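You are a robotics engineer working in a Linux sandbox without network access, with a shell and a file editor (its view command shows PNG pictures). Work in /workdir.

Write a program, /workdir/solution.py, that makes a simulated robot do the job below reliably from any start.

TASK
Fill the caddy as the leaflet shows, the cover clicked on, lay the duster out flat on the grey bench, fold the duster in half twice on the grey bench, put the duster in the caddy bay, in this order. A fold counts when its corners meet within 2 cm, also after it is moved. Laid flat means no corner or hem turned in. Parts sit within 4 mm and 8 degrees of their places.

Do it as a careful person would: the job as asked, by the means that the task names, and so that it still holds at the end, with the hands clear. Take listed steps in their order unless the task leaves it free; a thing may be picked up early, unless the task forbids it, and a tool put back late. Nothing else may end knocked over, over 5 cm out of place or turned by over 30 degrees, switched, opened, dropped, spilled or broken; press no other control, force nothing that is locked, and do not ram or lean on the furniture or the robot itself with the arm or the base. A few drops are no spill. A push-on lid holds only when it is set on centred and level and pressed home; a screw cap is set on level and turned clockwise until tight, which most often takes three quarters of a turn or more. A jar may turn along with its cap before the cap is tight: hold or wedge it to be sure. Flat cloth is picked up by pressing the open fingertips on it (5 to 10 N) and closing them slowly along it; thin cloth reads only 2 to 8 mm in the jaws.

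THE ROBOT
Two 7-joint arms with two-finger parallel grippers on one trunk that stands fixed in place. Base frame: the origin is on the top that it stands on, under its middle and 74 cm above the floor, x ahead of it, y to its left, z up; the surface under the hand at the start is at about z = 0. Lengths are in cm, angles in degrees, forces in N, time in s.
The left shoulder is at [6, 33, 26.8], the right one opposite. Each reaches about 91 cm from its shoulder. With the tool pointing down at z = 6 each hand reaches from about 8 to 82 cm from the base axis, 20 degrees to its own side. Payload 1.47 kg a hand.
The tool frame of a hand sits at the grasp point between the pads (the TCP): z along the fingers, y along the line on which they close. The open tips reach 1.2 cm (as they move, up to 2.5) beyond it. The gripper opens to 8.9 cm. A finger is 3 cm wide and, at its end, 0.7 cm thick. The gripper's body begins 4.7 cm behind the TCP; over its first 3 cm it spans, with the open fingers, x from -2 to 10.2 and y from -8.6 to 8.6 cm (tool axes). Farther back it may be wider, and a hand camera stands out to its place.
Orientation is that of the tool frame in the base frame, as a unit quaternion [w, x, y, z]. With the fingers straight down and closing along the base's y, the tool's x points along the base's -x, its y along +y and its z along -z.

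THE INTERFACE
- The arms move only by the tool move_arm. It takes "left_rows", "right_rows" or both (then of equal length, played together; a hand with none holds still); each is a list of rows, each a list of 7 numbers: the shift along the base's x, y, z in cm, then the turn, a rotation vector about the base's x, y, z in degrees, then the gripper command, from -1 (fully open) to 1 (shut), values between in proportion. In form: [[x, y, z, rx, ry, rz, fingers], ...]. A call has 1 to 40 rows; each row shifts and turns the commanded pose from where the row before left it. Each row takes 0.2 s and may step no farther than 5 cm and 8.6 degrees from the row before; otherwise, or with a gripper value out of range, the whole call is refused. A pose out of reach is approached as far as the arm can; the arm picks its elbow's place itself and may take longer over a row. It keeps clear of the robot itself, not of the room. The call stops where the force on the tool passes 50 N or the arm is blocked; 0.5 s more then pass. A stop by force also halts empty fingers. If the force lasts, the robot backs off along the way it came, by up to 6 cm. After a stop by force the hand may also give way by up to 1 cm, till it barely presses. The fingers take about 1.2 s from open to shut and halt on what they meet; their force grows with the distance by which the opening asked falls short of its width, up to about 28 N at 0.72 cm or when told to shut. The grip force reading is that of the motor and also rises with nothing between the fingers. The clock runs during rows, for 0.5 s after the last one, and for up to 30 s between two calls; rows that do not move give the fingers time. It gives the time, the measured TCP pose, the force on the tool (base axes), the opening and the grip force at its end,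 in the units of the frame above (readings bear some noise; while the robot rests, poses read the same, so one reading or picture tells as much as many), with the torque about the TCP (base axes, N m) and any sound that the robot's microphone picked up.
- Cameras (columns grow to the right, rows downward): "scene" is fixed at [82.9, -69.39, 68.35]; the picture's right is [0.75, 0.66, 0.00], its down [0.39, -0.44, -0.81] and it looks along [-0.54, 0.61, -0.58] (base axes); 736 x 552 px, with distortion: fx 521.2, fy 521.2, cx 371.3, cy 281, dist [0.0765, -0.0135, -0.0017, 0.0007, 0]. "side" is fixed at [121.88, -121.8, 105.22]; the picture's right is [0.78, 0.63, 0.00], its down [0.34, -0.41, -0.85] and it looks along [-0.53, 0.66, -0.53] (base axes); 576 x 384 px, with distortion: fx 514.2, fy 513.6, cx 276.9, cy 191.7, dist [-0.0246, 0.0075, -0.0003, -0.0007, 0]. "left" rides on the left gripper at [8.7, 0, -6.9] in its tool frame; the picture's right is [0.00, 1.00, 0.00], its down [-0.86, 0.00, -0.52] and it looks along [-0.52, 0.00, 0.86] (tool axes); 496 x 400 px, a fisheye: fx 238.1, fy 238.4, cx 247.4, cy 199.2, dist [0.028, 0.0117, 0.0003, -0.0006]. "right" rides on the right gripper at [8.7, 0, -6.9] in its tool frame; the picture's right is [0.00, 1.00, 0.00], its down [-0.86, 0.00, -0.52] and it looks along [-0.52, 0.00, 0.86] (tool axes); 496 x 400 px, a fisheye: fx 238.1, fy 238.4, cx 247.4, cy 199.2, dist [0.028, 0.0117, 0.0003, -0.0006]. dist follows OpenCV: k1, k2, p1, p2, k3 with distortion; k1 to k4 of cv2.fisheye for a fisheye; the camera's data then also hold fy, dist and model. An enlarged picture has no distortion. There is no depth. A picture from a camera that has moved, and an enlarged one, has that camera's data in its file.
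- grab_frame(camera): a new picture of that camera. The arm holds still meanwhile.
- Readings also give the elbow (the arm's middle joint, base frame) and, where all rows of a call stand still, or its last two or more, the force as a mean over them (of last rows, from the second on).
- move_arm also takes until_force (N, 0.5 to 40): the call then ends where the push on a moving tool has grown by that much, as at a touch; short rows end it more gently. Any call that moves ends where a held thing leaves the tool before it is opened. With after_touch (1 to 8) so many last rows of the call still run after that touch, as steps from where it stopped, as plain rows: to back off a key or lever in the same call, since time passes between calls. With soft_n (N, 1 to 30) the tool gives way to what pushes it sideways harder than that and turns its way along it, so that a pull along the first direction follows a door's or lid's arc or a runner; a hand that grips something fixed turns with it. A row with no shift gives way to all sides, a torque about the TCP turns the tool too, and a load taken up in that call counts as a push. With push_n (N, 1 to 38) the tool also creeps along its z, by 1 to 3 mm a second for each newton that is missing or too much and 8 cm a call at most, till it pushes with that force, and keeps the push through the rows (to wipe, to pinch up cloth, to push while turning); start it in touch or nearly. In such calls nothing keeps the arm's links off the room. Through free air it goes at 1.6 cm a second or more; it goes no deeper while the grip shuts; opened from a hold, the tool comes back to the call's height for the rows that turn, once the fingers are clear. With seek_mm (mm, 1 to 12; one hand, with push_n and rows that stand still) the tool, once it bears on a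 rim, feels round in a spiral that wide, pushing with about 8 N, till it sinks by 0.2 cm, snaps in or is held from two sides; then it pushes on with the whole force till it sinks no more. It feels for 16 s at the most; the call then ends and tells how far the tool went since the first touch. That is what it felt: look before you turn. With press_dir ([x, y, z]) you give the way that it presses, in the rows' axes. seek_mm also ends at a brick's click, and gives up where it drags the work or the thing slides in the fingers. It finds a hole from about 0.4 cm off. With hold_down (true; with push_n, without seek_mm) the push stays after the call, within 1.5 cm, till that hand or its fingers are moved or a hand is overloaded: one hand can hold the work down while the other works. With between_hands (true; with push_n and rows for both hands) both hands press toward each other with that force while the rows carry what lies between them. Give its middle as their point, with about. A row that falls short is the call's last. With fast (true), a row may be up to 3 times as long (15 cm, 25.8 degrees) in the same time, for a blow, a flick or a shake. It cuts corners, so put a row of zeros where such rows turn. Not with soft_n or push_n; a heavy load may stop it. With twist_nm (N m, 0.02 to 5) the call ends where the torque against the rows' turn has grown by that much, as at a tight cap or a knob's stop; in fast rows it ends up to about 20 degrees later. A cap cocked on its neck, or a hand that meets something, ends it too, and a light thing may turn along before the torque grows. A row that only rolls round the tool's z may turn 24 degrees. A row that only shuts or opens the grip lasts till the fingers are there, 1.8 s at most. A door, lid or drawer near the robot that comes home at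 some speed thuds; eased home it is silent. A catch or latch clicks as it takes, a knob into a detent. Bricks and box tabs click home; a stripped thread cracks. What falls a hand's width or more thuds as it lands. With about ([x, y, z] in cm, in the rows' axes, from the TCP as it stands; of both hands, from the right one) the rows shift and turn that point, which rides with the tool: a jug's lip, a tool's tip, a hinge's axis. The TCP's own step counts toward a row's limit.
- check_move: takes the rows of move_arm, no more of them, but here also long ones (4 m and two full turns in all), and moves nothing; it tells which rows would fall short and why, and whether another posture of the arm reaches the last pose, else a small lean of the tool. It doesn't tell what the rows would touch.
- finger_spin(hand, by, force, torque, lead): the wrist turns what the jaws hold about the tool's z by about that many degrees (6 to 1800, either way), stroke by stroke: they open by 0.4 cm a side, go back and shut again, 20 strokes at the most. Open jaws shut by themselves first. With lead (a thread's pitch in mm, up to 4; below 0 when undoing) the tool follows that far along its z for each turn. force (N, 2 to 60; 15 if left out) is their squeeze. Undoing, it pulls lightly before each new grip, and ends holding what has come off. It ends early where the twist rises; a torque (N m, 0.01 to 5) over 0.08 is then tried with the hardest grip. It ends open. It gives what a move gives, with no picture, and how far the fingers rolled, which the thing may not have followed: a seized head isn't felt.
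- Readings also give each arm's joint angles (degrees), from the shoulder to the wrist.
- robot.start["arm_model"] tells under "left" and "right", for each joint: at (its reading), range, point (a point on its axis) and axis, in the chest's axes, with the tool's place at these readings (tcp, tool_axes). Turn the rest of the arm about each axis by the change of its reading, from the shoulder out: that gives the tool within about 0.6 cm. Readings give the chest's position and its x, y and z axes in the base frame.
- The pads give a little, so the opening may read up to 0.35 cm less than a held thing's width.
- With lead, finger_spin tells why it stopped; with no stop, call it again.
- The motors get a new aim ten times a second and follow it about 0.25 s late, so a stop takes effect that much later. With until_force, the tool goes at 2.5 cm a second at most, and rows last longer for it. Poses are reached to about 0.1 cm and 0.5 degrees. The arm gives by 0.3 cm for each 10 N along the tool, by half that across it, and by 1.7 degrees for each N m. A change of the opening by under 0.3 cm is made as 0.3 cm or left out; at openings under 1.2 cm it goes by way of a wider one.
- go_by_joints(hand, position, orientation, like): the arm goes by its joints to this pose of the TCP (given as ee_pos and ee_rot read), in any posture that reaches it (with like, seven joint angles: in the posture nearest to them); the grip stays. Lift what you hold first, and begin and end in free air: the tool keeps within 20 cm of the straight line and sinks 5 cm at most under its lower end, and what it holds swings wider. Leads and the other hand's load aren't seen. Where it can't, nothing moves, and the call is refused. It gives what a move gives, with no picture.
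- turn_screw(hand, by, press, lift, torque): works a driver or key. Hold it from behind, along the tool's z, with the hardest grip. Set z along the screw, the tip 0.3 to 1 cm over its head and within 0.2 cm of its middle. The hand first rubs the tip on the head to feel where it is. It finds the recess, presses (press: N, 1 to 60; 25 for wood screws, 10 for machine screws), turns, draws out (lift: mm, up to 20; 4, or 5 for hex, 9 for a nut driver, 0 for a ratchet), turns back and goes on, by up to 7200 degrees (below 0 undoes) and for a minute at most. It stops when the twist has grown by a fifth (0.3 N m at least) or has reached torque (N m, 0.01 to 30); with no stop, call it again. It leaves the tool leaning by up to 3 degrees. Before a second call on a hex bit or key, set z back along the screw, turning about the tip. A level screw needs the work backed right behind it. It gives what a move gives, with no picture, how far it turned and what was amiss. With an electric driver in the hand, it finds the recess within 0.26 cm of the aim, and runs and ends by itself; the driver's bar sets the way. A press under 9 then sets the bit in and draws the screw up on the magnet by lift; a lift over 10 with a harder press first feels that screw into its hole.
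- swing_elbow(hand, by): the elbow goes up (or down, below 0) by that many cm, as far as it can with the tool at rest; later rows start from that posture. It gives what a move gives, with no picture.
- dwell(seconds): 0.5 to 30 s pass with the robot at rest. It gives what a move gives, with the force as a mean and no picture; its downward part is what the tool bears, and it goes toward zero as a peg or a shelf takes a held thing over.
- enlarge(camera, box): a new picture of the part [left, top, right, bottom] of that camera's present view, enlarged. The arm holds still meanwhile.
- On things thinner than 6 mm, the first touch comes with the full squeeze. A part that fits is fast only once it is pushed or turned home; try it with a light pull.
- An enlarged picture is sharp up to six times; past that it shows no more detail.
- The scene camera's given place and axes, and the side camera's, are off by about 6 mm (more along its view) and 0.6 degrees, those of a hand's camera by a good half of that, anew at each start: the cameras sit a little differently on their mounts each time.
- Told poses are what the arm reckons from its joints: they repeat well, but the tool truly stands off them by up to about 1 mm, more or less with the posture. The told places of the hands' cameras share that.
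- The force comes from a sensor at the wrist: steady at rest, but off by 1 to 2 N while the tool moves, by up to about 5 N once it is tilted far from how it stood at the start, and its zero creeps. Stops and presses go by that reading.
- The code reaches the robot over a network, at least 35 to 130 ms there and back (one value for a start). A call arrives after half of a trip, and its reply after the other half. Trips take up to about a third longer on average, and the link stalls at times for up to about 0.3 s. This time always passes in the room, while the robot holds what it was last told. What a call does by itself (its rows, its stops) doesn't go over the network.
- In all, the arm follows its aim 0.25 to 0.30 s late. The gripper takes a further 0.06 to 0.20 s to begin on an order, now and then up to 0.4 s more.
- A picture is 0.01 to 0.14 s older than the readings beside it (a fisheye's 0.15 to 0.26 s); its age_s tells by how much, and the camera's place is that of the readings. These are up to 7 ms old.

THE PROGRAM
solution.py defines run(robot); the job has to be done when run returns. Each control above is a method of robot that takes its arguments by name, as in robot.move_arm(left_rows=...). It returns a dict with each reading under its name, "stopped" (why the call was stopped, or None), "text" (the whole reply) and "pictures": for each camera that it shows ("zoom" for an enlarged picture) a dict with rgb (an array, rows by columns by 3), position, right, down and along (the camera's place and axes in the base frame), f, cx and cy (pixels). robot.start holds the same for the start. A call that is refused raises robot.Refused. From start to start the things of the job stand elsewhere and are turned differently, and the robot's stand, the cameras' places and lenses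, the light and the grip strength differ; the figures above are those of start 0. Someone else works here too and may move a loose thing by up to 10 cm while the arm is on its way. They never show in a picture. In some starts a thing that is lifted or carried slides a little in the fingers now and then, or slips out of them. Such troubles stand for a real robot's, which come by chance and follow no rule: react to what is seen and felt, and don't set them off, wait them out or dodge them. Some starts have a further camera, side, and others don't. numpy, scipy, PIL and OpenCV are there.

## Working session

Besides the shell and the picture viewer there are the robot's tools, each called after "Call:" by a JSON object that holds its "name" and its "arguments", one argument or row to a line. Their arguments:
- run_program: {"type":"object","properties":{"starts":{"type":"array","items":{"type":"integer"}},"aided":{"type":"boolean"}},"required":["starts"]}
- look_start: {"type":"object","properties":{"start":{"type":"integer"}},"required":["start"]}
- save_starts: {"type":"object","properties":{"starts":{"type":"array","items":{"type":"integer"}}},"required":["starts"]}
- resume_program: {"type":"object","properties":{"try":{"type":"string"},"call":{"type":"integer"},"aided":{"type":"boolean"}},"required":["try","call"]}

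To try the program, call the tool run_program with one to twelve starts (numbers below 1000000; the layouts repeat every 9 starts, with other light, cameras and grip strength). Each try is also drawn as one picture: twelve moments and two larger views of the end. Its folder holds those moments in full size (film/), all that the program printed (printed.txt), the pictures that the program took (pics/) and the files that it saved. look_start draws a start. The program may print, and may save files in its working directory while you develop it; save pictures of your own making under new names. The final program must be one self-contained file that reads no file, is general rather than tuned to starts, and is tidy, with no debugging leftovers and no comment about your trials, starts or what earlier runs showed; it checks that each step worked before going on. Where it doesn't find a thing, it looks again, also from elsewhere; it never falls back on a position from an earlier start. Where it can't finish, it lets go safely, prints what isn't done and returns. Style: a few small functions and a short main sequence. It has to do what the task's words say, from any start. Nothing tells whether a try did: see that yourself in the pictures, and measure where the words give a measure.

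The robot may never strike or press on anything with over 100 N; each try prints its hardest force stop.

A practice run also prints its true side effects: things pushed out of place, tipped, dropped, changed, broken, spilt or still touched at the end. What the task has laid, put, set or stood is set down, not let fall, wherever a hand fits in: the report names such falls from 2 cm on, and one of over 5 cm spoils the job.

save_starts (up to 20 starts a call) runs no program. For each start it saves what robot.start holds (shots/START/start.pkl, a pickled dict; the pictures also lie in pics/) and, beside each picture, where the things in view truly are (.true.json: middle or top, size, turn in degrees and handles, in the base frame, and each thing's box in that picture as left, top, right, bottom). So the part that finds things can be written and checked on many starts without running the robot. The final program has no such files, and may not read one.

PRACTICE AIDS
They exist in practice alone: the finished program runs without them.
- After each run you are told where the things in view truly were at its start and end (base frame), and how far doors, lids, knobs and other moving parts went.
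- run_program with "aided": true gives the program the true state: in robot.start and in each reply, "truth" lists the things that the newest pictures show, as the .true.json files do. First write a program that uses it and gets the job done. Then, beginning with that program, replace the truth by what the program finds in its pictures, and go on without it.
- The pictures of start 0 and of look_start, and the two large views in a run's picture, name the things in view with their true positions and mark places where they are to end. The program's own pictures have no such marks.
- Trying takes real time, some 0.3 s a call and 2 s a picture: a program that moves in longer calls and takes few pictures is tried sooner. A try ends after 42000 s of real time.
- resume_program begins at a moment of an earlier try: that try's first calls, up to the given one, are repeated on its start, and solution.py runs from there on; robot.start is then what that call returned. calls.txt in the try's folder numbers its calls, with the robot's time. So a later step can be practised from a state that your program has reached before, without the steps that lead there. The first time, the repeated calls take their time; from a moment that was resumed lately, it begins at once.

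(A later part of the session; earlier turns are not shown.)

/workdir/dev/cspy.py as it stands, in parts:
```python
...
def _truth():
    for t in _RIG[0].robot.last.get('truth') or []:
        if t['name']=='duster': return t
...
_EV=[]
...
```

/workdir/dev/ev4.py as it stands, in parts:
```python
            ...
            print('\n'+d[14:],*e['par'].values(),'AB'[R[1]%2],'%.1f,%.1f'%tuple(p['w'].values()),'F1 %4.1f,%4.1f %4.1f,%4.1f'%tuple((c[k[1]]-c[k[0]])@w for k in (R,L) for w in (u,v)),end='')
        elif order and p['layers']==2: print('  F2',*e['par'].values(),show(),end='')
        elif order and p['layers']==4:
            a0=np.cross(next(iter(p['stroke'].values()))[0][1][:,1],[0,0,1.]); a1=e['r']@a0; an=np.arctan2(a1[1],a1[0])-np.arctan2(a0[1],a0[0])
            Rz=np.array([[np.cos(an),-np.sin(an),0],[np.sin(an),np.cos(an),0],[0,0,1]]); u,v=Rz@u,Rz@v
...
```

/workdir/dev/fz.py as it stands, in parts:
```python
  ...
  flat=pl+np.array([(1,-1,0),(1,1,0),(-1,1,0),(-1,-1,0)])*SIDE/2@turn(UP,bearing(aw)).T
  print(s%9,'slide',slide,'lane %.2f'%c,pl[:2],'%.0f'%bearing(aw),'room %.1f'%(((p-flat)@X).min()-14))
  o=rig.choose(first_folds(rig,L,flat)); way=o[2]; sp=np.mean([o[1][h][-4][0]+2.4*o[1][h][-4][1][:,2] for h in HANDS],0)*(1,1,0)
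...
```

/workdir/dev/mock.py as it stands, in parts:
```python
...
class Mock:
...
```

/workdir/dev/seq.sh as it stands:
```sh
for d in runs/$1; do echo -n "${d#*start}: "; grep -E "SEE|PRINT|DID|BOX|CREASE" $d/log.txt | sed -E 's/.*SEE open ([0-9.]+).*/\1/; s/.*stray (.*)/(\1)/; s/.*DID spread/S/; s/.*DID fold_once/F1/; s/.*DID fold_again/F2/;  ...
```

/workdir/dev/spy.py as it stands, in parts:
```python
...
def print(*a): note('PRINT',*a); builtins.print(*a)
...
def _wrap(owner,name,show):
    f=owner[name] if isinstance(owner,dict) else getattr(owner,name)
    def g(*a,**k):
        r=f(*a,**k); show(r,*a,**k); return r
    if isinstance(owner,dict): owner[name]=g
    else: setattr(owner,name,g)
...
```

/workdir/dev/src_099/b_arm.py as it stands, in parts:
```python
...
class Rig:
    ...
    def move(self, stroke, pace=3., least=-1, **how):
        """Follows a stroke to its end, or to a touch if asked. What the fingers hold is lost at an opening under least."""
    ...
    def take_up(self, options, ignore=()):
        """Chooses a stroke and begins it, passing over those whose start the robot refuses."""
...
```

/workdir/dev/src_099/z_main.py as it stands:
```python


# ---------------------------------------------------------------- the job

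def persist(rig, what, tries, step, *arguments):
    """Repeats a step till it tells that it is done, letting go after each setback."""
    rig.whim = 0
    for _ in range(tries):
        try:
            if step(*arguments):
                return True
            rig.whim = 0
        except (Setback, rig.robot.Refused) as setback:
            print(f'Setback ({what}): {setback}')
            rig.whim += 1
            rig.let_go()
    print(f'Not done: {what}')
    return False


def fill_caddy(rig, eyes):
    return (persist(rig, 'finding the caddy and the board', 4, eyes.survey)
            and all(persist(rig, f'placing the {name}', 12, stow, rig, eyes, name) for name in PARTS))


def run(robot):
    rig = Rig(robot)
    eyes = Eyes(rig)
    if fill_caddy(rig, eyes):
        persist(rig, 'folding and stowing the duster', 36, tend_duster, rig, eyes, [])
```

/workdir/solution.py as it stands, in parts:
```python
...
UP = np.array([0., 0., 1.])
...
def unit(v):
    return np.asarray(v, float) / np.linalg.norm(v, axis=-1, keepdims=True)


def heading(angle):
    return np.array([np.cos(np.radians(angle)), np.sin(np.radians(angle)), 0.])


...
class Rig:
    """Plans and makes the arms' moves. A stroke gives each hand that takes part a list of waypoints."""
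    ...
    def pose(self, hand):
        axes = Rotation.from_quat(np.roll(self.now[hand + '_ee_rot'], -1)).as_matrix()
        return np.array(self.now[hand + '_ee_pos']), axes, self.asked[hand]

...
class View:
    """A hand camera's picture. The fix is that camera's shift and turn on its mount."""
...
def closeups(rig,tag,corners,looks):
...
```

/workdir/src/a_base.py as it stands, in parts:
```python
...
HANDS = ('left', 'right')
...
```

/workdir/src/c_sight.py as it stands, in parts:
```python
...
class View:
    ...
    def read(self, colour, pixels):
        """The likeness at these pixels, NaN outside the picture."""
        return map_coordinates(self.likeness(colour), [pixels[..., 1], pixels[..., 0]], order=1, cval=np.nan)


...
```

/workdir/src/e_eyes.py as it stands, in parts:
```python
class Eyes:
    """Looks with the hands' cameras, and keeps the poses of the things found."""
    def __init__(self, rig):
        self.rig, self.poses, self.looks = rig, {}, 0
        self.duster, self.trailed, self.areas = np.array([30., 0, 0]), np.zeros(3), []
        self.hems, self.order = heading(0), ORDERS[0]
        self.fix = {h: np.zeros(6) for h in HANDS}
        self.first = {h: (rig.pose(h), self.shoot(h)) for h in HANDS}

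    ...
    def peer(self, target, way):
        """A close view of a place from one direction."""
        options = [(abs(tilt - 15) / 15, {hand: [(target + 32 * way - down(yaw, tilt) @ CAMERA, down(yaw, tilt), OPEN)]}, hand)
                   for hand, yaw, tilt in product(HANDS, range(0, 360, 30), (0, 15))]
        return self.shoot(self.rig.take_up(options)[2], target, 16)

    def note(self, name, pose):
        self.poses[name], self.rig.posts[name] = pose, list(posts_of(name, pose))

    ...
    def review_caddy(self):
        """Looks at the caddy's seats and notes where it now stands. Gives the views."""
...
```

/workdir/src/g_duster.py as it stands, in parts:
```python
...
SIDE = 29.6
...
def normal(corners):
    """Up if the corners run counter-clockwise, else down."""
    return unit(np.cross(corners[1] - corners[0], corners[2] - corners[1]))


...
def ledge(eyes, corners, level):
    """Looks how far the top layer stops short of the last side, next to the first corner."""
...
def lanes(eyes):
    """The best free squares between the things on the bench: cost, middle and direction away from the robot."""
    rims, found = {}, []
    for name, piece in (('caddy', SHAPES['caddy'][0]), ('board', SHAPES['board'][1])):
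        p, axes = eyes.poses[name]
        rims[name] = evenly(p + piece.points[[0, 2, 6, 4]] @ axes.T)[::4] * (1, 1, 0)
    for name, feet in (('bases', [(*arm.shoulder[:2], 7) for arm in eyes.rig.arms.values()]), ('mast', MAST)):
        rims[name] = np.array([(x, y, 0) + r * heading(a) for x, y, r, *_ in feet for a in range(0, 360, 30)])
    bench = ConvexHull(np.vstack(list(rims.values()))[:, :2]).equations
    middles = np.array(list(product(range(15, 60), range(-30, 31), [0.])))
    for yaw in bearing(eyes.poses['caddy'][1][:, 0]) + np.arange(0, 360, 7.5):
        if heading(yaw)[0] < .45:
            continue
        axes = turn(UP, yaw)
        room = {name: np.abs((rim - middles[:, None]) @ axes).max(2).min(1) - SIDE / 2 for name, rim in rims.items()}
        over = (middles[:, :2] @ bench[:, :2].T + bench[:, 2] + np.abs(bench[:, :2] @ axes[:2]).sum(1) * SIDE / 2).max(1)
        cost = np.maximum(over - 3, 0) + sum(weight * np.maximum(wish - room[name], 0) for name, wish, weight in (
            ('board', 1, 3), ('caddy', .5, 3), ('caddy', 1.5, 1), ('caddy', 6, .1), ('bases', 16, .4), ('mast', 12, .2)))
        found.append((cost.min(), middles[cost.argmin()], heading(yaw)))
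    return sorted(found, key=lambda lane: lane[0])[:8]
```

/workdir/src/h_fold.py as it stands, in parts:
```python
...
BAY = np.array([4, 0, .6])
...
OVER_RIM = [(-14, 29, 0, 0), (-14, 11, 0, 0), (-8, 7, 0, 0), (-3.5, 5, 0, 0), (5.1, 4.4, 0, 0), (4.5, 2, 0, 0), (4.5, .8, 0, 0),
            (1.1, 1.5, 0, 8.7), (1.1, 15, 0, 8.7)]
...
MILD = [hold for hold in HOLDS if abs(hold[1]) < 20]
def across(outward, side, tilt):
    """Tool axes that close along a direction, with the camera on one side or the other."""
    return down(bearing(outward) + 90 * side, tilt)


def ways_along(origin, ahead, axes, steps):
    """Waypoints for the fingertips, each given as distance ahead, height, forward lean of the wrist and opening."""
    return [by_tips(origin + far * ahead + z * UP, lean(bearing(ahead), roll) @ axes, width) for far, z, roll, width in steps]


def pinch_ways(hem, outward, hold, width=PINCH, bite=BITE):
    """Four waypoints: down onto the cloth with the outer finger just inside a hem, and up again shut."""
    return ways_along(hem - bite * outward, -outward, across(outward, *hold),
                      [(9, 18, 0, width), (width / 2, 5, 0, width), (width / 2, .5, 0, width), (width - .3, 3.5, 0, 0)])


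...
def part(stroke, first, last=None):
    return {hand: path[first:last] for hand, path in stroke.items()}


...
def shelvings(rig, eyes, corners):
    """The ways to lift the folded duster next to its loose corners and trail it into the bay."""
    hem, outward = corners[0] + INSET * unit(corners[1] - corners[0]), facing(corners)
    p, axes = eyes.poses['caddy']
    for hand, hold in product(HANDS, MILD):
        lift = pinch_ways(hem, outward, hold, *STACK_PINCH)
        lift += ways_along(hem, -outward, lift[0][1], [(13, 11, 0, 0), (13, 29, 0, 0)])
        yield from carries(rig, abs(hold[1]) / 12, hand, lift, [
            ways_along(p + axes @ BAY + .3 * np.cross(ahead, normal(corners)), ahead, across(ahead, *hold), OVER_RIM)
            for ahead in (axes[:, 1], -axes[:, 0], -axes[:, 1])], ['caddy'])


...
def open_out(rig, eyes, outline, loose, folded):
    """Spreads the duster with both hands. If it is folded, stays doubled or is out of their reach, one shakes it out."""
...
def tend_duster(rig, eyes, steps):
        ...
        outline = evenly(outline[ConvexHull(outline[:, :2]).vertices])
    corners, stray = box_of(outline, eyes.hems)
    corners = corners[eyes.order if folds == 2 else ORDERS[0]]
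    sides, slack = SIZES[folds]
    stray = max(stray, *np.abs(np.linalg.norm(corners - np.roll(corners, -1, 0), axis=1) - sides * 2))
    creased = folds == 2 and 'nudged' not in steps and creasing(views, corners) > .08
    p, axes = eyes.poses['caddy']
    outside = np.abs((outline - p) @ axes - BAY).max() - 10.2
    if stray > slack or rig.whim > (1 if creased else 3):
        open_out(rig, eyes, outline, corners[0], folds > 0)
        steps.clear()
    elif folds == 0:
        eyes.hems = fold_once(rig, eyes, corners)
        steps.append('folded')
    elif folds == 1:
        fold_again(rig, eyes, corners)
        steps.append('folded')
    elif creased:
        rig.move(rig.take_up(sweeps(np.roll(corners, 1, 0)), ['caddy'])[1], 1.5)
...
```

```bash
cd /workdir && cat > dev/sub.py <<'EOF'
def sub(f,a,b):
    f='/workdir/src/'+f; s=open(f).read(); assert s.count(a)==1,(f,a,s.count(a)); open(f,'w').write(s.replace(a,b))
EOF
python3 - <<'EOF'
exec(open('dev/sub.py').read())
f='h_fold.py'
sub(f,"""and trail it into the bay.\"\"\"""","""and trail it into the bay, those away from the bottle.\"\"\"""")
sub(f,"""    p, axes = eyes.poses['caddy']
    for hand, hold in product(HANDS, MILD):
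        lift = pinch_ways(hem, outward""","""    p, axes = eyes.poses['caddy']
    frames = [(ahead, np.cross(ahead, normal(corners))) for ahead in (axes[:, 1], -axes[:, 0], -axes[:, 1])]
    for hand, hold in product(HANDS, MILD):
        lift = pinch_ways(hem, outward""")
sub(f,"""            ways_along(p + axes @ BAY + .3 * np.cross(ahead, normal(corners)), ahead, across(ahead, *hold), OVER_RIM)
            for ahead in (axes[:, 1], -axes[:, 0], -axes[:, 1])], ['caddy'])""","""            ways_along(p + axes @ BAY + .3 * aside, ahead, across(ahead, *hold), OVER_RIM)
            for ahead, aside in frames if (ahead + aside) @ axes @ (-1, 1, 0) < 1], ['caddy'])""")
sub(f,"""def pinch_ways(""","""def make_room(rig, eyes):
    \"\"\"Draws the caddy 3 cm back by its far wall if the duster would have to lie right next to it.\"\"\"
    p, axes = eyes.poses['caddy']
    if (p - lanes(eyes)[0][1]) @ axes[:, 0] < SIDE / 2 + 19:
        _, stroke = rig.take_up([(abs(hold[1]) / 12, {hand: ways_along(p, axes[:, 0], across(axes[:, 0], *hold), DRAW_BACK)})
                                 for hand, hold in product(HANDS, MILD)], ['caddy'])
        rig.move(part(stroke, 1, 2))
        rig.move(part(stroke, 2, 4), .4, until_force=8)
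        rig.move(part(stroke, 4))
        eyes.review_caddy()
    return True


def pinch_ways(""")
sub(f,"PAT = [","DRAW_BACK = [(10, 20, 0, 0), (10, 4, 0, 0), (11, 1.5, 0, 0), (16, 1.5, 0, 0), (14.5, 2.5, 0, 0), (13, 18, 0, 0)]\nPAT = [")
sub('g_duster.py',"('caddy', 1.5, 1), ('caddy', 6, .1)","('caddy', 1.5, .7), ('caddy', 3, .3), ('caddy', 6, .1)")
sub('z_main.py',"""        persist(rig, 'folding and stowing the duster', 36""","""        persist(rig, 'making room', 1, make_room, rig, eyes)
        persist(rig, 'folding and stowing the duster', 60""")
EOF
sed -i "s/'room %.1f'%(((p-flat)@X).min()-14))/'room %.1f mid %.1f'%(((p-flat)@X).min()-14,(p-pl)@X-SIDE\/2),best(rig,[(abs(hold[1]) \/ 12, {hand: ways_along(p, axes[:, 0], across(axes[:, 0], *hold), DRAW_BACK)}) for hand, hold in product(HANDS, MILD)],['caddy'])[1])/" dev/fz.py
(python3 dev/fz.py '216,217,218,219,220' > /tmp/a.txt 2>&1 & python3 dev/fz.py '223,224,245,246' > /tmp/b.txt 2>&1; wait); cat /tmp/a.txt /tmp/b.txt
```

```text
0 slide 0 lane 1.47 [36.  0.] -1 room 6.1 mid 20.1 l c0.0 r3.2
    F1 4.7 hems -174 F2 1.0 left 1.2 pat True carry left 0.4 hems 90 loose [8. 8.] nudge 2.9
    F1 4.7 hems -174 F2 1.0 right 2.9 pat True carry left 0.6 hems 180 loose [-7. -7.] nudge 2.8
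0 slide 3 lane 1.34 [35.  1.] 6 room 6.3 mid 22.1 l c0.0 r3.9
    F1 4.4 hems -174 F2 1.0 left 2.9 pat True carry left 0.4 hems 90 loose [8. 8.] nudge 2.2
    F1 4.4 hems -174 F2 0.0 right 3.6 pat True carry left 0.7 hems 180 loose [-7. -7.] nudge 2.8
1 slide 0 lane 2.56 [33.  2.] 8 room 2.5 mid 18.3 l c0.0 r3.1
    F1 3.2 hems -180 F2 1.0 left 1.9 pat False carry left 0.3 hems 90 loose [7. 8.] nudge 2.8
    F1 3.2 hems -180 F2 0.5 right 2.8 pat True carry left 0.6 hems -180 loose [-8. -7.] nudge 2.9
1 slide 3 lane 2.08 [33.  2.] 8 room 5.5 mid 21.3 l c0.0 r3.8
    F1 2.9 hems -180 F2 0.5 left 2.2 pat True carry left 0.3 hems 90 loose [7. 8.] nudge 2.1
    F1 2.9 hems -180 F2 0.0 left 3.1 pat True carry left 0.7 hems -180 loose [-8. -7.] nudge 2.9
2 slide 0 lane 1.29 [33.  6.] -55 room 2.2 mid 18.0 l c0.0 r4.7
    F1 3.9 hems 125 F2 0.5 left 2.3 pat True carry left 1.2 hems -90 loose [-7. -7.] nudge 3.5
    F1 3.9 hems 125 F2 0.0 left 4.2 pat True carry left 1.0 hems -90 loose [ 8. -7.] nudge 4.2
2 slide 3 lane 0.67 [35.  7.] -55 room 3.0 mid 18.8 l c0.0 r3.5
    F1 3.3 hems 125 F2 0.5 left 3.3 pat True carry left 1.2 hems -90 loose [-7. -7.] nudge 3.5
    F1 3.3 hems 125 F2 0.0 left 4.8 pat True carry left 1.0 hems -90 loose [ 8. -7.] nudge 3.2
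3 slide 0 lane 2.68 [35.  7.] -46 room 0.7 mid 14.7 l c0.0 r5.4
    F1 6.8 hems 134 F2 1.0 left 0.6 pat False carry left 2.1 hems -90 loose [-8. -7.] nudge 2.9
    F1 6.8 hems 134 F2 0.0 left 0.6 pat True carry left 1.0 hems -90 loose [ 7. -7.] nudge 3.5
3 slide 3 lane 1.00 [35.  7.] -54 room 1.9 mid 17.7 l c0.0 r4.4
    F1 3.6 hems 126 F2 0.5 left 2.3 pat True carry left 1.2 hems -90 loose [-8. -7.] nudge 2.9
    F1 3.6 hems 126 F2 0.5 left 2.1 pat True carry left 1.0 hems -90 loose [ 7. -7.] nudge 3.5
4 slide 0 lane 1.84 [35.  0.] -1 room 6.0 mid 20.0 l c0.0 r3.1
    F1 2.8 hems 179 F2 0.5 left 2.5 pat True carry left 0.3 hems 90 loose [7. 7.] nudge 2.7
    F1 2.8 hems 179 F2 0.0 right 3.5 pat True carry left 0.7 hems 180 loose [-8. -8.] nudge 2.9
4 slide 3 lane 1.84 [35.  0.] -1 room 9.0 mid 23.0 l c0.0 r3.8
    F1 2.8 hems 179 F2 0.0 left 2.3 pat True carry left 0.4 hems 90 loose [7. 7.] nudge 2.1
    F1 2.8 hems 179 F2 0.0 right 4.7 pat True carry left 0.7 hems 180 loose [-8. -8.] nudge 2.9
7 slide 0 lane 1.50 [36.  1.] -2 room 5.3 mid 19.3 l c0.0 r3.4
    F1 4.9 hems -174 F2 1.0 left 1.6 pat True carry left 0.4 hems 90 loose [7. 7.] nudge 1.6
    F1 4.9 hems -174 F2 0.5 right 2.0 pat True carry left 0.6 hems 180 loose [-8. -8.] nudge 3.2
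7 slide 3 lane 1.43 [36.  1.] -2 room 8.3 mid 22.3 l c0.0 r4.1
    F1 4.6 hems -174 F2 1.0 left 3.3 pat True carry left 0.4 hems 90 loose [7. 7.] nudge 2.4
    F1 4.6 hems -174 F2 0.0 right 3.9 pat True carry left 0.7 hems 180 loose [-8. -8.] nudge 3.2
8 slide 0 lane 3.44 [35. 10.] -0 room 6.1 mid 20.1 l c0.0 r5.0
    F1 5.8 hems 172 F2 0.5 left 3.4 pat True carry left 0.3 hems 90 loose [7. 8.] nudge 4.0
    F1 5.8 hems 172 F2 0.0 left 2.8 pat True carry left 0.7 hems -180 loose [-8. -7.] nudge 2.9
8 slide 3 lane 3.44 [35. 10.] -0 room 9.1 mid 23.1 l c0.0 r5.2
    F1 5.8 hems 172 F2 0.0 left 3.1 pat True carry left 0.4 hems 90 loose [7. 8.] nudge 4.5
    F1 5.8 hems 172 F2 0.0 left 2.8 pat True carry left 0.7 hems -180 loose [-8. -7.] nudge 2.8
2 slide 0 lane 1.41 [33.  5.] -53 room 2.2 mid 18.0 l c0.0 r5.2
    F1 4.0 hems 127 F2 0.5 left 2.6 pat False carry left 1.2 hems -90 loose [-7. -8.] nudge 3.5
    F1 4.0 hems 127 F2 0.0 left 3.8 pat True carry left 1.0 hems -90 loose [ 8. -8.] nudge 4.2
2 slide 3 lane 0.81 [35.  7.] -53 room 2.4 mid 18.2 l c0.0 r4.1
    F1 3.4 hems 127 F2 0.5 left 2.6 pat False carry left 1.2 hems -90 loose [-7. -8.] nudge 3.5
    F1 3.4 hems 127 F2 0.0 left 4.4 pat True carry left 1.0 hems -90 loose [ 8. -8.] nudge 3.8
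3 slide 0 lane 2.68 [35.  7.] -46 room 0.7 mid 14.7 l c0.0 r5.5
    F1 6.7 hems 44 F2 0.0 right 6.3 pat True carry left 1.3 hems -90 loose [-7. -7.] nudge 3.3
    F1 6.7 hems 44 F2 2.5 left 1.0 pat True carry left 1.9 hems 180 loose [-7. -7.] nudge 2.9
3 slide 3 lane 1.02 [35.  7.] 37 room 1.9 mid 17.7 l c0.0 r4.5
    F1 3.6 hems 127 F2 0.5 left 2.3 pat False carry left 1.2 hems -90 loose [-7. -7.] nudge 3.3
    F1 3.6 hems 127 F2 0.5 left 2.3 pat True carry left 1.0 hems -90 loose [ 8. -7.] nudge 3.9
```

```bash
cd /workdir && python3 - <<'EOF'
exec(open('dev/sub.py').read())
f='h_fold.py'
sub(f,"""    if stray > slack or rig.whim > (1 if creased else 3):
        open_out(rig, eyes, outline, corners[0], folds > 0)
""","""    spoilt = stray > slack or rig.whim > (1 if creased else 3)
    if folds == 2 and outside > 3 and not spoilt and not creased:
        spoilt = ledge(eyes, corners, 2) > 2.25 + .2 * eyes.refolds
    if spoilt:
        open_out(rig, eyes, outline, corners[0], folds > 0)
        eyes.refolds += folds == 2
""")
sub('e_eyes.py',"self.hems, self.order = heading(0), ORDERS[0]","self.hems, self.order, self.refolds = heading(0), ORDERS[0], 0")
EOF
cat >> dev/cspy.py <<'EOF'
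def _led(r,eyes,c,level):
    t=_truth(); s=''
    if t:
        T=np.array(t['own_corners']); T=T[np.linalg.norm(T[:,:2]-c[0,:2],axis=1)<6]; T=T[np.argsort(T[:,2])]; s=(T-T[-1:])@unit(c[0]-c[1])
    note('LEDGE %.2f'%r,'true',s); _VIEWS[-1].update(ledge=(r,c,level))
_wrap(globals(),'ledge',_led)
_wrap(globals(),'fold_again',lambda r,rig,eyes,c:(note('ORDER',eyes.order),_EV[-1].update(order=eyes.order)))
EOF
python3 - <<'EOF'
s=open('/workdir/dev/ev4.py').read()
s=s.replace("""        elif order and p['layers']==2: print('  F2',""","""        elif order and p['layers']==2:
            if e.get('order',[0])[0]: order=order[::-1]; v=-v
            print('  F2'+'nm'[e.get('order',[0])[0]],""")
open('/workdir/dev/ev4.py','w').write(s)
s=open('/workdir/dev/seq.sh').read()
s=s.replace('BOX|CREASE"','BOX|CREASE|LEDGE"').replace("s/.*DID pat/P/;","s/.*DID pat/P/; s/.*LEDGE ([0-9.na]+).*/L\\1/;")
open('/workdir/dev/seq.sh','w').write(s)
EOF
cat > /tmp/t.py <<'EOF'
exec(open('/workdir/dev/mock.py').read())
class E: pass
for d in sorted(glob.glob('/workdir/runs/099*'))[:12]:
  c=[c for c in pickle.load(open(d+'/closeups.pkl','rb')) if c['tag']=='pat'][3]
  e=E(); e.peer=lambda *a:View(c['pic'],c['hand'],c['fix']); print('%.2f'%ledge(e,c['corners'],2),end=' ')
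PO=pickle.load(open('/workdir/dev/poses.pkl','rb'))
for s in (216,219):
  rig=Rig(Mock(pickle.load(open('/workdir/shots/%d/start.pkl'%(s%9),'rb')))); eyes=E(); eyes.rig=rig; eyes.poses={}
  for n,P in PO[s].items(): Eyes.note(eyes,n,P)
  eyes.review_caddy=lambda:print('review'); make_room(rig,eyes)
  eyes.shoot=lambda h,t,sp:(h,rig.pose(h)[0])
  for t in [(20,15,1),(20,-15,1),(50,15,1),(15,8,1),(38,28,1),(35,-14,1)]: print(t,Eyes.peer(eyes,np.array(t),UP))
EOF
python3 /tmp/t.py; ./build.sh dev/spy.py dev/cspy.py; python3 -m pyflakes solution.py 2>&1 | head
```

```text
2.53 1.75 1.82 1.91 1.69 1.53 2.25 0.14 1.84 1.28 1.74 1.77 (20, 15, 1) ('left', array([20.  ,  8.38, 24.08]))
(20, -15, 1) ('left', array([ 26.62, -15.  ,  24.08]))
(50, 15, 1) ('left', array([55.73, 18.31, 24.08]))
(15, 8, 1) ('left', array([20.73,  4.69, 24.08]))
(38, 28, 1) ('left', array([43.73, 31.31, 24.08]))
(35, -14, 1) ('left', array([ 41.62, -14.  ,  24.08]))
review
(20, 15, 1) ('left', array([20.  ,  8.38, 24.08]))
(20, -15, 1) ('left', array([ 26.62, -15.  ,  24.08]))
(50, 15, 1) ('left', array([55.73, 18.31, 24.08]))
(15, 8, 1) ('left', array([20.73,  4.69, 24.08]))
(38, 28, 1) ('left', array([43.73, 31.31, 24.08]))
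(35, -14, 1) ('left', array([ 41.62, -14.  ,  24.08]))
python3.13: No module named pyflakes
```

Call:
{"name": "run_program", "arguments": {
  "starts": [247,248,249,250,251,252,253,254,255,262,263,264],
  "aided": true
}}

```text
start 247: the program ran to its end; ended at 1003 s after 452 calls; force stops 0; side effects: none; picture: runs/100_start247/film.png
truly, at the start (base frame, cm): pump bottle middle [30.5, -35.4, 6.6], turned 86.0 degrees; slim black marker middle [31.3, -23.5, 6.9], turned 86.0 degrees; slim orange marker middle [30.9, -28.9, 6.9], turned 86.0 degrees; red eraser middle [41.1, -27.1, 2.5], turned 86.0 degrees; pump cover middle [40.4, -37.1, 2.6], turned 86.0 degrees; duster middle [27.4, 2.8, 2.0], its own corners [[36.1, 7.5, 0.3], [35.7, -2.5, 0.4], [17.6, -3.1, 0.3], [26.1, 14.9, 0.6]], 29% lying open; grey bench top [12.6, -2.0, 0.0], turned -90.0 degrees; caddy bay top [37.6, 39.0, 0.6], turned 90.0 degrees; small parts board middle [35.8, -30.8, 1.9], turned 86.0 degrees; cleaning caddy middle [37.6, 35.0, 2.0], turned 90.0 degrees
truly, at the end (base frame, cm): pump bottle middle [30.7, 25.1, 6.3], turned 100.0 degrees; slim black marker middle [36.2, 22.8, 6.2], turned 85.0 degrees; slim orange marker middle [36.3, 27.1, 6.2], turned 74.0 degrees; red eraser middle [43.1, 25.0, 2.2], turned -1.0 degrees; pump cover middle [30.7, 25.1, 10.8], turned 87.0 degrees; duster middle [40.0, 36.4, 2.1], its own corners [[45.9, 29.7, 2.7], [45.8, 32.3, 0.9], [46.4, 29.8, 0.9], [46.8, 30.3, 1.3]], 24% lying open; grey bench top [12.6, -2.0, 0.0], turned -90.0 degrees; caddy bay top [37.6, 39.1, 0.6], turned 90.0 degrees; cleaning caddy middle [37.5, 35.1, 2.0], turned 90.0 degrees; board eraser middle [68.0, 64.6, 25.9],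 turned 0.0 degrees
Setback (placing the cover): the cover has moved

start 248: the program ran to its end; ended at 1015 s after 474 calls; force stops 0; side effects: none; picture: runs/100_start248/film.png
truly, at the start (base frame, cm): pump bottle middle [32.1, -33.4, 6.6], turned 84.0 degrees; slim black marker middle [33.4, -21.5, 6.9], turned 84.0 degrees; slim orange marker middle [32.8, -26.9, 6.9], turned 84.0 degrees; red eraser middle [43.0, -25.5, 2.5], turned 84.0 degrees; pump cover middle [41.9, -35.4, 2.6], turned 84.0 degrees; duster middle [27.4, 2.8, 2.0], its own corners [[36.1, 7.5, 0.3], [35.7, -2.5, 0.4], [17.6, -3.1, 0.3], [26.1, 14.9, 0.6]], 29% lying open; grey bench top [12.6, -2.0, 0.0], turned -90.0 degrees; caddy bay top [37.6, 39.0, 0.6], turned 90.0 degrees; small parts board middle [37.6, -29.0, 1.9], turned 84.0 degrees; cleaning caddy middle [37.6, 35.0, 2.0], turned 90.0 degrees
truly, at the end (base frame, cm): pump bottle middle [30.9, 25.2, 6.3], turned 110.0 degrees; slim black marker middle [36.4, 22.9, 6.2], turned 104.0 degrees; slim orange marker middle [36.5, 27.2, 6.2], turned 98.0 degrees; red eraser middle [43.3, 25.2, 2.2], turned 0.0 degrees; pump cover middle [30.9, 25.2, 10.8], turned 87.0 degrees; duster middle [35.7, 41.7, 1.8], its own corners [[29.2, 47.8, 3.7], [28.8, 48.5, 2.0], [28.8, 48.5, 1.5], [28.8, 48.5, 0.9]], 26% lying open; grey bench top [12.6, -2.0, 0.0], turned -90.0 degrees; caddy bay top [37.7, 39.2, 0.6], turned 90.0 degrees; cleaning caddy middle [37.7, 35.2, 2.0], turned 90.0 degrees; board eraser middle [68.0, 64.6, 25.9], turned 0.0 degrees
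Setback (placing the eraser): the eraser has moved

start 249: the program ran to its end; ended at 930 s after 425 calls; force stops 0; side effects: none; picture: runs/100_start249/film.png
truly, at the start (base frame, cm): pump bottle middle [31.4, -32.9, 6.6], turned 83.0 degrees; slim black marker middle [32.9, -21.0, 6.9], turned 83.0 degrees; slim orange marker middle [32.2, -26.5, 6.9], turned 83.0 degrees; red eraser middle [42.5, -25.3, 2.5], turned 83.0 degrees; pump cover middle [41.2, -35.2, 2.6], turned 83.0 degrees; duster middle [27.4, 2.8, 2.0], its own corners [[36.1, 7.5, 0.3], [35.7, -2.5, 0.4], [17.6, -3.1, 0.3], [26.1, 14.9, 0.6]], 29% lying open; grey bench top [12.6, -2.0, 0.0], turned -90.0 degrees; caddy bay top [37.6, 39.0, 0.6], turned 90.0 degrees; small parts board middle [37.0, -28.6, 1.9], turned 83.0 degrees; cleaning caddy middle [37.6, 35.0, 2.0], turned 90.0 degrees
truly, at the end (base frame, cm): pump bottle middle [30.7, 25.0, 6.3], turned 70.0 degrees; slim black marker middle [36.4, 22.7, 6.2], turned 100.0 degrees; slim orange marker middle [36.4, 27.1, 6.2], turned 96.0 degrees; red eraser middle [43.2, 25.1, 2.2], turned 0.0 degrees; pump cover middle [30.7, 25.0, 10.8], turned 90.0 degrees; duster middle [35.6, 41.6, 1.8], its own corners [[28.8, 48.4, 1.5], [28.9, 48.4, 0.9], [28.7, 47.5, 3.8], [29.1, 48.4, 2.0]], 26% lying open; grey bench top [12.6, -2.0, 0.0], turned -90.0 degrees; caddy bay top [37.6, 39.1, 0.6], turned 90.0 degrees; cleaning caddy middle [37.6, 35.1, 2.0], turned 90.0 degrees; board eraser middle [68.0, 64.6, 25.9], turned 0.0 degrees
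Setback (placing the eraser): the eraser is not in the fingers

start 250: the program ran to its end; ended at 975 s after 446 calls; force stops 0; side effects: none; picture: runs/100_start250/film.png
truly, at the start (base frame, cm): pump bottle middle [32.2, -34.4, 6.6], turned 109.0 degrees; slim black marker middle [28.4, -23.0, 6.9], turned 109.0 degrees; slim orange marker middle [30.2, -28.2, 6.9], turned 109.0 degrees; red eraser middle [38.8, -22.7, 2.5], turned 109.0 degrees; pump cover middle [42.0, -32.2, 2.6], turned 109.0 degrees; duster middle [27.4, 2.8, 2.0], its own corners [[36.1, 7.5, 0.3], [35.7, -2.5, 0.4], [17.6, -3.1, 0.3], [26.1, 14.9, 0.6]], 29% lying open; grey bench top [12.6, -2.0, 0.0], turned -90.0 degrees; caddy bay top [37.6, 39.0, 0.6], turned 90.0 degrees; small parts board middle [35.4, -28.1, 1.9], turned 109.0 degrees; cleaning caddy middle [37.6, 35.0, 2.0], turned 90.0 degrees
truly, at the end (base frame, cm): pump bottle middle [30.8, 24.6, 6.3], turned 111.0 degrees; slim black marker middle [36.4, 22.3, 6.2], turned 97.0 degrees; slim orange marker middle [36.3, 26.6, 6.2], turned 106.0 degrees; red eraser middle [43.2, 24.7, 2.2], turned 0.0 degrees; pump cover middle [30.8, 24.6, 10.8], turned 95.0 degrees; duster middle [35.9, 41.2, 1.8], its own corners [[29.4, 47.3, 3.9], [29.8, 47.9, 2.2], [28.5, 48.0, 1.6], [29.6, 47.8, 0.9]], 26% lying open; grey bench top [12.6, -2.0, 0.0], turned -90.0 degrees; caddy bay top [37.6, 38.6, 0.6], turned 90.0 degrees; cleaning caddy middle [37.6, 34.6, 2.0], turned 90.0 degrees; board eraser middle [68.0, 64.6, 25.9], turned 0.0 degrees

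start 251: the program ran to its end; ended at 1562 s after 651 calls; force stops 0; side effects: none; picture: runs/100_start251/film.png
truly, at the start (base frame, cm): pump bottle middle [30.0, -21.3, 6.6], turned 84.0 degrees; slim black marker middle [31.3, -9.4, 6.9], turned 84.0 degrees; slim orange marker middle [30.7, -14.8, 6.9], turned 84.0 degrees; red eraser middle [40.9, -13.5, 2.5], turned 84.0 degrees; pump cover middle [39.8, -23.4, 2.6], turned 84.0 degrees; duster middle [27.4, 12.8, 2.0], its own corners [[36.1, 17.5, 0.3], [35.7, 7.5, 0.4], [17.7, 6.9, 0.3], [26.1, 24.9, 0.6]], 29% lying open; grey bench top [12.6, 8.0, 0.0], turned -90.0 degrees; caddy bay top [37.6, 49.0, 0.6], turned 90.0 degrees; cleaning caddy middle [37.6, 45.0, 2.0], turned 90.0 degrees; small parts board middle [35.5, -16.9, 1.9], turned 84.0 degrees; board eraser middle [68.0, 74.6, 25.9], turned 0.0 degrees
truly, at the end (base frame, cm): pump bottle middle [30.7, 35.2, 6.3], turned 70.0 degrees; slim black marker middle [36.2, 32.9, 6.2], turned 14.0 degrees; slim orange marker middle [36.3, 37.2, 6.2], turned 80.0 degrees; red eraser middle [43.0, 35.2, 2.2], turned -1.0 degrees; pump cover middle [30.7, 35.2, 10.8], turned 81.0 degrees; duster middle [40.0, 47.2, 1.8], its own corners [[46.8, 40.2, 1.7], [46.4, 40.7, 1.0], [45.7, 40.0, 3.6], [46.8, 40.5, 2.2]], 25% lying open; grey bench top [12.6, 8.0, 0.0], turned -90.0 degrees; caddy bay top [37.5, 49.2, 0.6], turned 90.0 degrees; cleaning caddy middle [37.5, 45.2, 2.0], turned 90.0 degrees; board eraser middle [68.0, 74.6, 25.9], turned 0.0 degrees
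Setback (placing the eraser): the eraser is not in the fingers

start 252: the program ran to its end; ended at 893 s after 403 calls; force stops 0; side effects: none; picture: runs/100_start252/film.png
truly, at the start (base frame, cm): pump bottle middle [33.5, -36.5, 6.6], turned 111.0 degrees; slim black marker middle [29.2, -25.3, 6.9], turned 111.0 degrees; slim orange marker middle [31.2, -30.4, 6.9], turned 111.0 degrees; red eraser middle [39.7, -24.5, 2.5], turned 111.0 degrees; pump cover middle [43.2, -33.9, 2.6], turned 111.0 degrees; duster middle [27.4, 2.8, 2.0], its own corners [[36.1, 7.5, 0.3], [35.7, -2.5, 0.4], [17.6, -3.1, 0.3], [26.1, 14.9, 0.6]], 29% lying open; grey bench top [12.6, -2.0, 0.0], turned -90.0 degrees; caddy bay top [37.6, 39.0, 0.6], turned 90.0 degrees; small parts board middle [36.4, -30.1, 1.9], turned 111.0 degrees; cleaning caddy middle [37.6, 35.0, 2.0], turned 90.0 degrees
truly, at the end (base frame, cm): pump bottle middle [31.8, 24.9, 6.3], turned 122.0 degrees; slim black marker middle [37.4, 22.7, 6.2], turned 105.0 degrees; slim orange marker middle [37.4, 27.0, 6.2], turned 113.0 degrees; red eraser middle [44.2, 25.0, 2.2], turned -179.0 degrees; pump cover middle [31.8, 24.9, 10.8], turned 118.0 degrees; duster middle [36.8, 41.6, 1.9], its own corners [[29.1, 47.7, 1.4], [29.6, 47.3, 0.9], [30.4, 47.7, 3.2], [30.1, 48.2, 0.9]], 25% lying open; grey bench top [12.6, -2.0, 0.0], turned -90.0 degrees; caddy bay top [38.4, 39.0, 0.6], turned 91.0 degrees; board eraser middle [68.0, 64.6, 25.9], turned 0.0 degrees; cleaning caddy middle [38.5, 35.0, 2.0], turned 91.0 degrees

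start 253: the program ran to its end; ended at 978 s after 445 calls; force stops 0; side effects: none; picture: runs/100_start253/film.png
truly, at the start (base frame, cm): pump bottle middle [30.6, -30.1, 6.6], turned 98.0 degrees; slim black marker middle [28.9, -18.2, 6.9], turned 98.0 degrees; slim orange marker middle [29.7, -23.7, 6.9], turned 98.0 degrees; red eraser middle [39.3, -19.8, 2.5], turned 98.0 degrees; pump cover middle [40.6, -29.8, 2.6], turned 98.0 degrees; duster middle [27.4, 2.8, 2.0], its own corners [[36.1, 7.5, 0.3], [35.7, -2.5, 0.4], [17.6, -3.1, 0.3], [26.1, 14.9, 0.6]], 29% lying open; grey bench top [12.6, -2.0, 0.0], turned -90.0 degrees; caddy bay top [37.6, 39.0, 0.6], turned 90.0 degrees; small parts board middle [34.8, -24.5, 1.9], turned 98.0 degrees; cleaning caddy middle [37.6, 35.0, 2.0], turned 90.0 degrees
truly, at the end (base frame, cm): pump bottle middle [31.3, 28.3, 6.3], turned 101.0 degrees; slim black marker middle [36.9, 26.1, 6.2], turned 112.0 degrees; slim orange marker middle [36.9, 30.4, 6.2], turned 92.0 degrees; red eraser middle [43.7, 28.5, 2.2], turned 0.0 degrees; pump cover middle [31.3, 28.3, 10.8], turned 111.0 degrees; duster middle [35.8, 44.9, 1.8], its own corners [[28.9, 51.7, 1.5], [29.3, 51.7, 0.9], [29.0, 50.8, 3.7], [29.6, 51.7, 2.0]], 24% lying open; grey bench top [12.6, -2.0, 0.0], turned -90.0 degrees; caddy bay top [38.0, 42.4, 0.6], turned 90.0 degrees; cleaning caddy middle [38.0, 38.4, 2.0], turned 90.0 degrees; board eraser middle [68.0, 64.6, 25.9], turned 0.0 degrees
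Setback (placing the eraser): it slipped out of the fingers

start 254: the program ran to its end; ended at 1234 s after 581 calls; force stops 0; side effects: none; picture: runs/100_start254/film.png
truly, at the start (base frame, cm): pump bottle middle [6.8, -17.0, 6.6], turned 52.0 degrees; slim black marker middle [14.2, -7.5, 6.9], turned 52.0 degrees; slim orange marker middle [10.8, -11.9, 6.9], turned 52.0 degrees; red eraser middle [20.2, -16.1, 2.5], turned 52.0 degrees; pump cover middle [14.0, -23.9, 2.6], turned 52.0 degrees; duster middle [28.4, 10.9, 2.0], its own corners [[37.9, 8.1, 0.3], [30.5, 1.3, 0.4], [17.4, 13.6, 0.3], [36.1, 20.4, 0.6]], 29% lying open; grey bench top [14.6, 18.0, 0.0], turned -135.0 degrees; caddy bay top [61.2, 29.3, 0.6], turned 45.0 degrees; cleaning caddy middle [58.4, 26.5, 2.0], turned 45.0 degrees; small parts board middle [13.8, -16.1, 1.9], turned 52.0 degrees
truly, at the end (base frame, cm): pump bottle middle [48.2, 28.4, 6.3], turned 41.0 degrees; slim black marker middle [50.4, 22.8, 6.2], turned 88.0 degrees; slim orange marker middle [53.5, 25.8, 6.2], turned 42.0 degrees; red eraser middle [56.7, 19.5, 2.2], turned -47.0 degrees; pump cover middle [48.2, 28.4, 10.8], turned 23.0 degrees; duster middle [62.5, 30.4, 1.8], its own corners [[62.6, 20.8, 1.3], [61.8, 21.2, 0.9], [63.0, 21.6, 3.6], [61.8, 20.9, 1.5]], 25% lying open; grey bench top [14.6, 18.0, 0.0], turned -135.0 degrees; caddy bay top [63.1, 33.2, 0.6], turned 43.0 degrees; cleaning caddy middle [60.2, 30.4, 2.0], turned 43.0 degrees; board eraser middle [100.8, 25.9, 25.9], turned -45.0 degrees
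Setback (placing the cover): the cover is not in the fingers
Setback (placing the eraser): it slipped out of the fingers
Setback (placing the eraser): the eraser is not in the fingers
Setback (placing the eraser): the eraser is not in the fingers
Setback (placing the eraser): it slipped out of the fingers
Setback (placing the eraser): the eraser needs another grip

start 255: the program ran to its end; ended at 1607 s after 675 calls; force stops 0; side effects: none; picture: runs/100_start255/film.png
truly, at the start (base frame, cm): pump bottle middle [8.9, -11.6, 6.6], turned 19.0 degrees; slim black marker middle [20.2, -7.6, 6.9], turned 19.0 degrees; slim orange marker middle [15.0, -9.4, 6.9], turned 19.0 degrees; red eraser middle [20.7, -18.1, 2.5], turned 19.0 degrees; pump cover middle [11.2, -21.4, 2.6], turned 19.0 degrees; duster middle [28.4, 10.9, 2.0], its own corners [[37.9, 8.1, 0.3], [30.5, 1.3, 0.4], [17.4, 13.6, 0.3], [36.1, 20.4, 0.6]], 29% lying open; grey bench top [14.6, 18.0, 0.0], turned -135.0 degrees; caddy bay top [61.2, 29.3, 0.6], turned 45.0 degrees; cleaning caddy middle [58.4, 26.5, 2.0], turned 45.0 degrees; small parts board middle [15.2, -14.7, 1.9], turned 19.0 degrees
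truly, at the end (base frame, cm): pump bottle middle [49.3, 26.8, 6.3], turned 28.0 degrees; slim black marker middle [51.7, 21.3, 6.2], turned -43.0 degrees; slim orange marker middle [54.7, 24.3, 6.2], turned 17.0 degrees; red eraser middle [58.1, 18.1, 2.2], turned -45.0 degrees; pump cover middle [49.3, 26.8, 10.8], turned 8.0 degrees; duster middle [67.3, 32.0, 1.9], its own corners [[76.2, 31.0, 2.2], [75.4, 33.4, 0.9], [76.6, 32.6, 0.9], [76.8, 32.5, 1.4]], 25% lying open; grey bench top [14.6, 18.0, 0.0], turned -135.0 degrees; caddy bay top [64.0, 32.0, 0.6], turned 45.0 degrees; cleaning caddy middle [61.2, 29.1, 2.0], turned 45.0 degrees; board eraser middle [100.8, 25.9, 25.9], turned -45.0 degrees
Setback (folding and stowing the duster): the pinch missed the cloth
Setback (folding and stowing the duster): the pinch missed the cloth
Setback (folding and stowing the duster): the pinch missed the cloth
Setback (folding and stowing the duster): it slipped out of the fingers

start 262: the program ran to its end; ended at 893 s after 421 calls; force stops 0; side effects: none; picture: runs/100_start262/film.png
truly, at the start (base frame, cm): pump bottle middle [30.6, -30.1, 6.6], turned 98.0 degrees; slim black marker middle [28.9, -18.2, 6.9], turned 98.0 degrees; slim orange marker middle [29.7, -23.7, 6.9], turned 98.0 degrees; red eraser middle [39.3, -19.8, 2.5], turned 98.0 degrees; pump cover middle [40.6, -29.8, 2.6], turned 98.0 degrees; duster middle [27.4, 2.8, 2.0], its own corners [[36.1, 7.5, 0.3], [35.7, -2.5, 0.4], [17.6, -3.1, 0.3], [26.1, 14.9, 0.6]], 29% lying open; grey bench top [12.6, -2.0, 0.0], turned -90.0 degrees; caddy bay top [37.6, 39.0, 0.6], turned 90.0 degrees; small parts board middle [34.8, -24.5, 1.9], turned 98.0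 degrees; cleaning caddy middle [37.6, 35.0, 2.0], turned 90.0 degrees
truly, at the end (base frame, cm): pump bottle middle [30.8, 28.1, 6.3], turned 95.0 degrees; slim black marker middle [36.3, 25.8, 6.2], turned 101.0 degrees; slim orange marker middle [36.4, 30.1, 6.2], turned 112.0 degrees; red eraser middle [43.2, 28.1, 2.2], turned -1.0 degrees; pump cover middle [30.8, 28.1, 10.8], turned 104.0 degrees; duster middle [35.5, 44.6, 1.8], its own corners [[28.6, 51.5, 1.4], [29.4, 51.5, 0.9], [28.7, 50.5, 3.5], [29.1, 51.5, 1.9]], 26% lying open; grey bench top [12.6, -2.0, 0.0], turned -90.0 degrees; caddy bay top [37.7, 42.1, 0.6], turned 89.0 degrees; cleaning caddy middle [37.6, 38.1, 2.0], turned 89.0 degrees; board eraser middle [68.0, 64.6, 25.9], turned 0.0 degrees

start 263: the program ran to its end; ended at 869 s after 398 calls; force stops 0; side effects: none; picture: runs/100_start263/film.png
truly, at the start (base frame, cm): pump bottle middle [6.8, -17.0, 6.6], turned 52.0 degrees; slim black marker middle [14.2, -7.5, 6.9], turned 52.0 degrees; slim orange marker middle [10.8, -11.9, 6.9], turned 52.0 degrees; red eraser middle [20.2, -16.1, 2.5], turned 52.0 degrees; pump cover middle [14.0, -23.9, 2.6], turned 52.0 degrees; duster middle [28.4, 10.9, 2.0], its own corners [[37.9, 8.1, 0.3], [30.5, 1.3, 0.4], [17.4, 13.6, 0.3], [36.1, 20.4, 0.6]], 29% lying open; grey bench top [14.6, 18.0, 0.0], turned -135.0 degrees; caddy bay top [61.2, 29.3, 0.6], turned 45.0 degrees; cleaning caddy middle [58.4, 26.5, 2.0], turned 45.0 degrees; small parts board middle [13.8, -16.1, 1.9], turned 52.0 degrees
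truly, at the end (base frame, cm): pump bottle middle [49.4, 27.5, 6.3], turned 70.0 degrees; slim black marker middle [51.9, 22.0, 6.2], turned 98.0 degrees; slim orange marker middle [54.8, 25.0, 6.2], turned 67.0 degrees; red eraser middle [58.4, 18.9, 2.2], turned -43.0 degrees; pump cover middle [49.4, 27.5, 10.8], turned 62.0 degrees; duster middle [66.9, 33.4, 1.8], its own corners [[75.9, 33.5, 3.3], [76.7, 33.0, 0.9], [77.0, 33.5, 1.3], [76.3, 34.2, 1.8]], 26% lying open; grey bench top [14.6, 18.0, 0.0], turned -135.0 degrees; caddy bay top [64.0, 33.0, 0.6], turned 47.0 degrees; cleaning caddy middle [61.2, 30.1, 2.0], turned 47.0 degrees; board eraser middle [100.8, 25.9, 25.9], turned -45.0 degrees

start 264: the program ran to its end; ended at 1106 s after 482 calls; force stops 0; side effects: none; picture: runs/100_start264/film.png
truly, at the start (base frame, cm): pump bottle middle [8.9, -11.6, 6.6], turned 19.0 degrees; slim black marker middle [20.2, -7.6, 6.9], turned 19.0 degrees; slim orange marker middle [15.0, -9.4, 6.9], turned 19.0 degrees; red eraser middle [20.7, -18.1, 2.5], turned 19.0 degrees; pump cover middle [11.2, -21.4, 2.6], turned 19.0 degrees; duster middle [28.4, 10.9, 2.0], its own corners [[37.9, 8.1, 0.3], [30.5, 1.3, 0.4], [17.4, 13.6, 0.3], [36.1, 20.4, 0.6]], 29% lying open; grey bench top [14.6, 18.0, 0.0], turned -135.0 degrees; caddy bay top [61.2, 29.3, 0.6], turned 45.0 degrees; cleaning caddy middle [58.4, 26.5, 2.0], turned 45.0 degrees; small parts board middle [15.2, -14.7, 1.9], turned 19.0 degrees
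truly, at the end (base frame, cm): pump bottle middle [49.4, 26.4, 6.3], turned 13.0 degrees; slim black marker middle [51.8, 20.8, 6.2], turned -44.0 degrees; slim orange marker middle [54.9, 23.9, 6.2], turned 35.0 degrees; red eraser middle [58.3, 17.8, 2.2], turned -45.0 degrees; pump cover middle [49.4, 26.4, 10.8], turned 24.0 degrees; duster middle [67.2, 32.0, 1.8], its own corners [[76.8, 32.0, 1.5], [76.3, 32.9, 1.2], [76.4, 31.3, 3.1], [76.7, 31.9, 0.9]], 26% lying open; grey bench top [14.6, 18.0, 0.0], turned -135.0 degrees; caddy bay top [64.1, 31.7, 0.6], turned 46.0 degrees; cleaning caddy middle [61.3, 28.9, 2.0], turned 46.0 degrees; board eraser middle [100.8, 25.9, 25.9], turned -45.0 degrees
```

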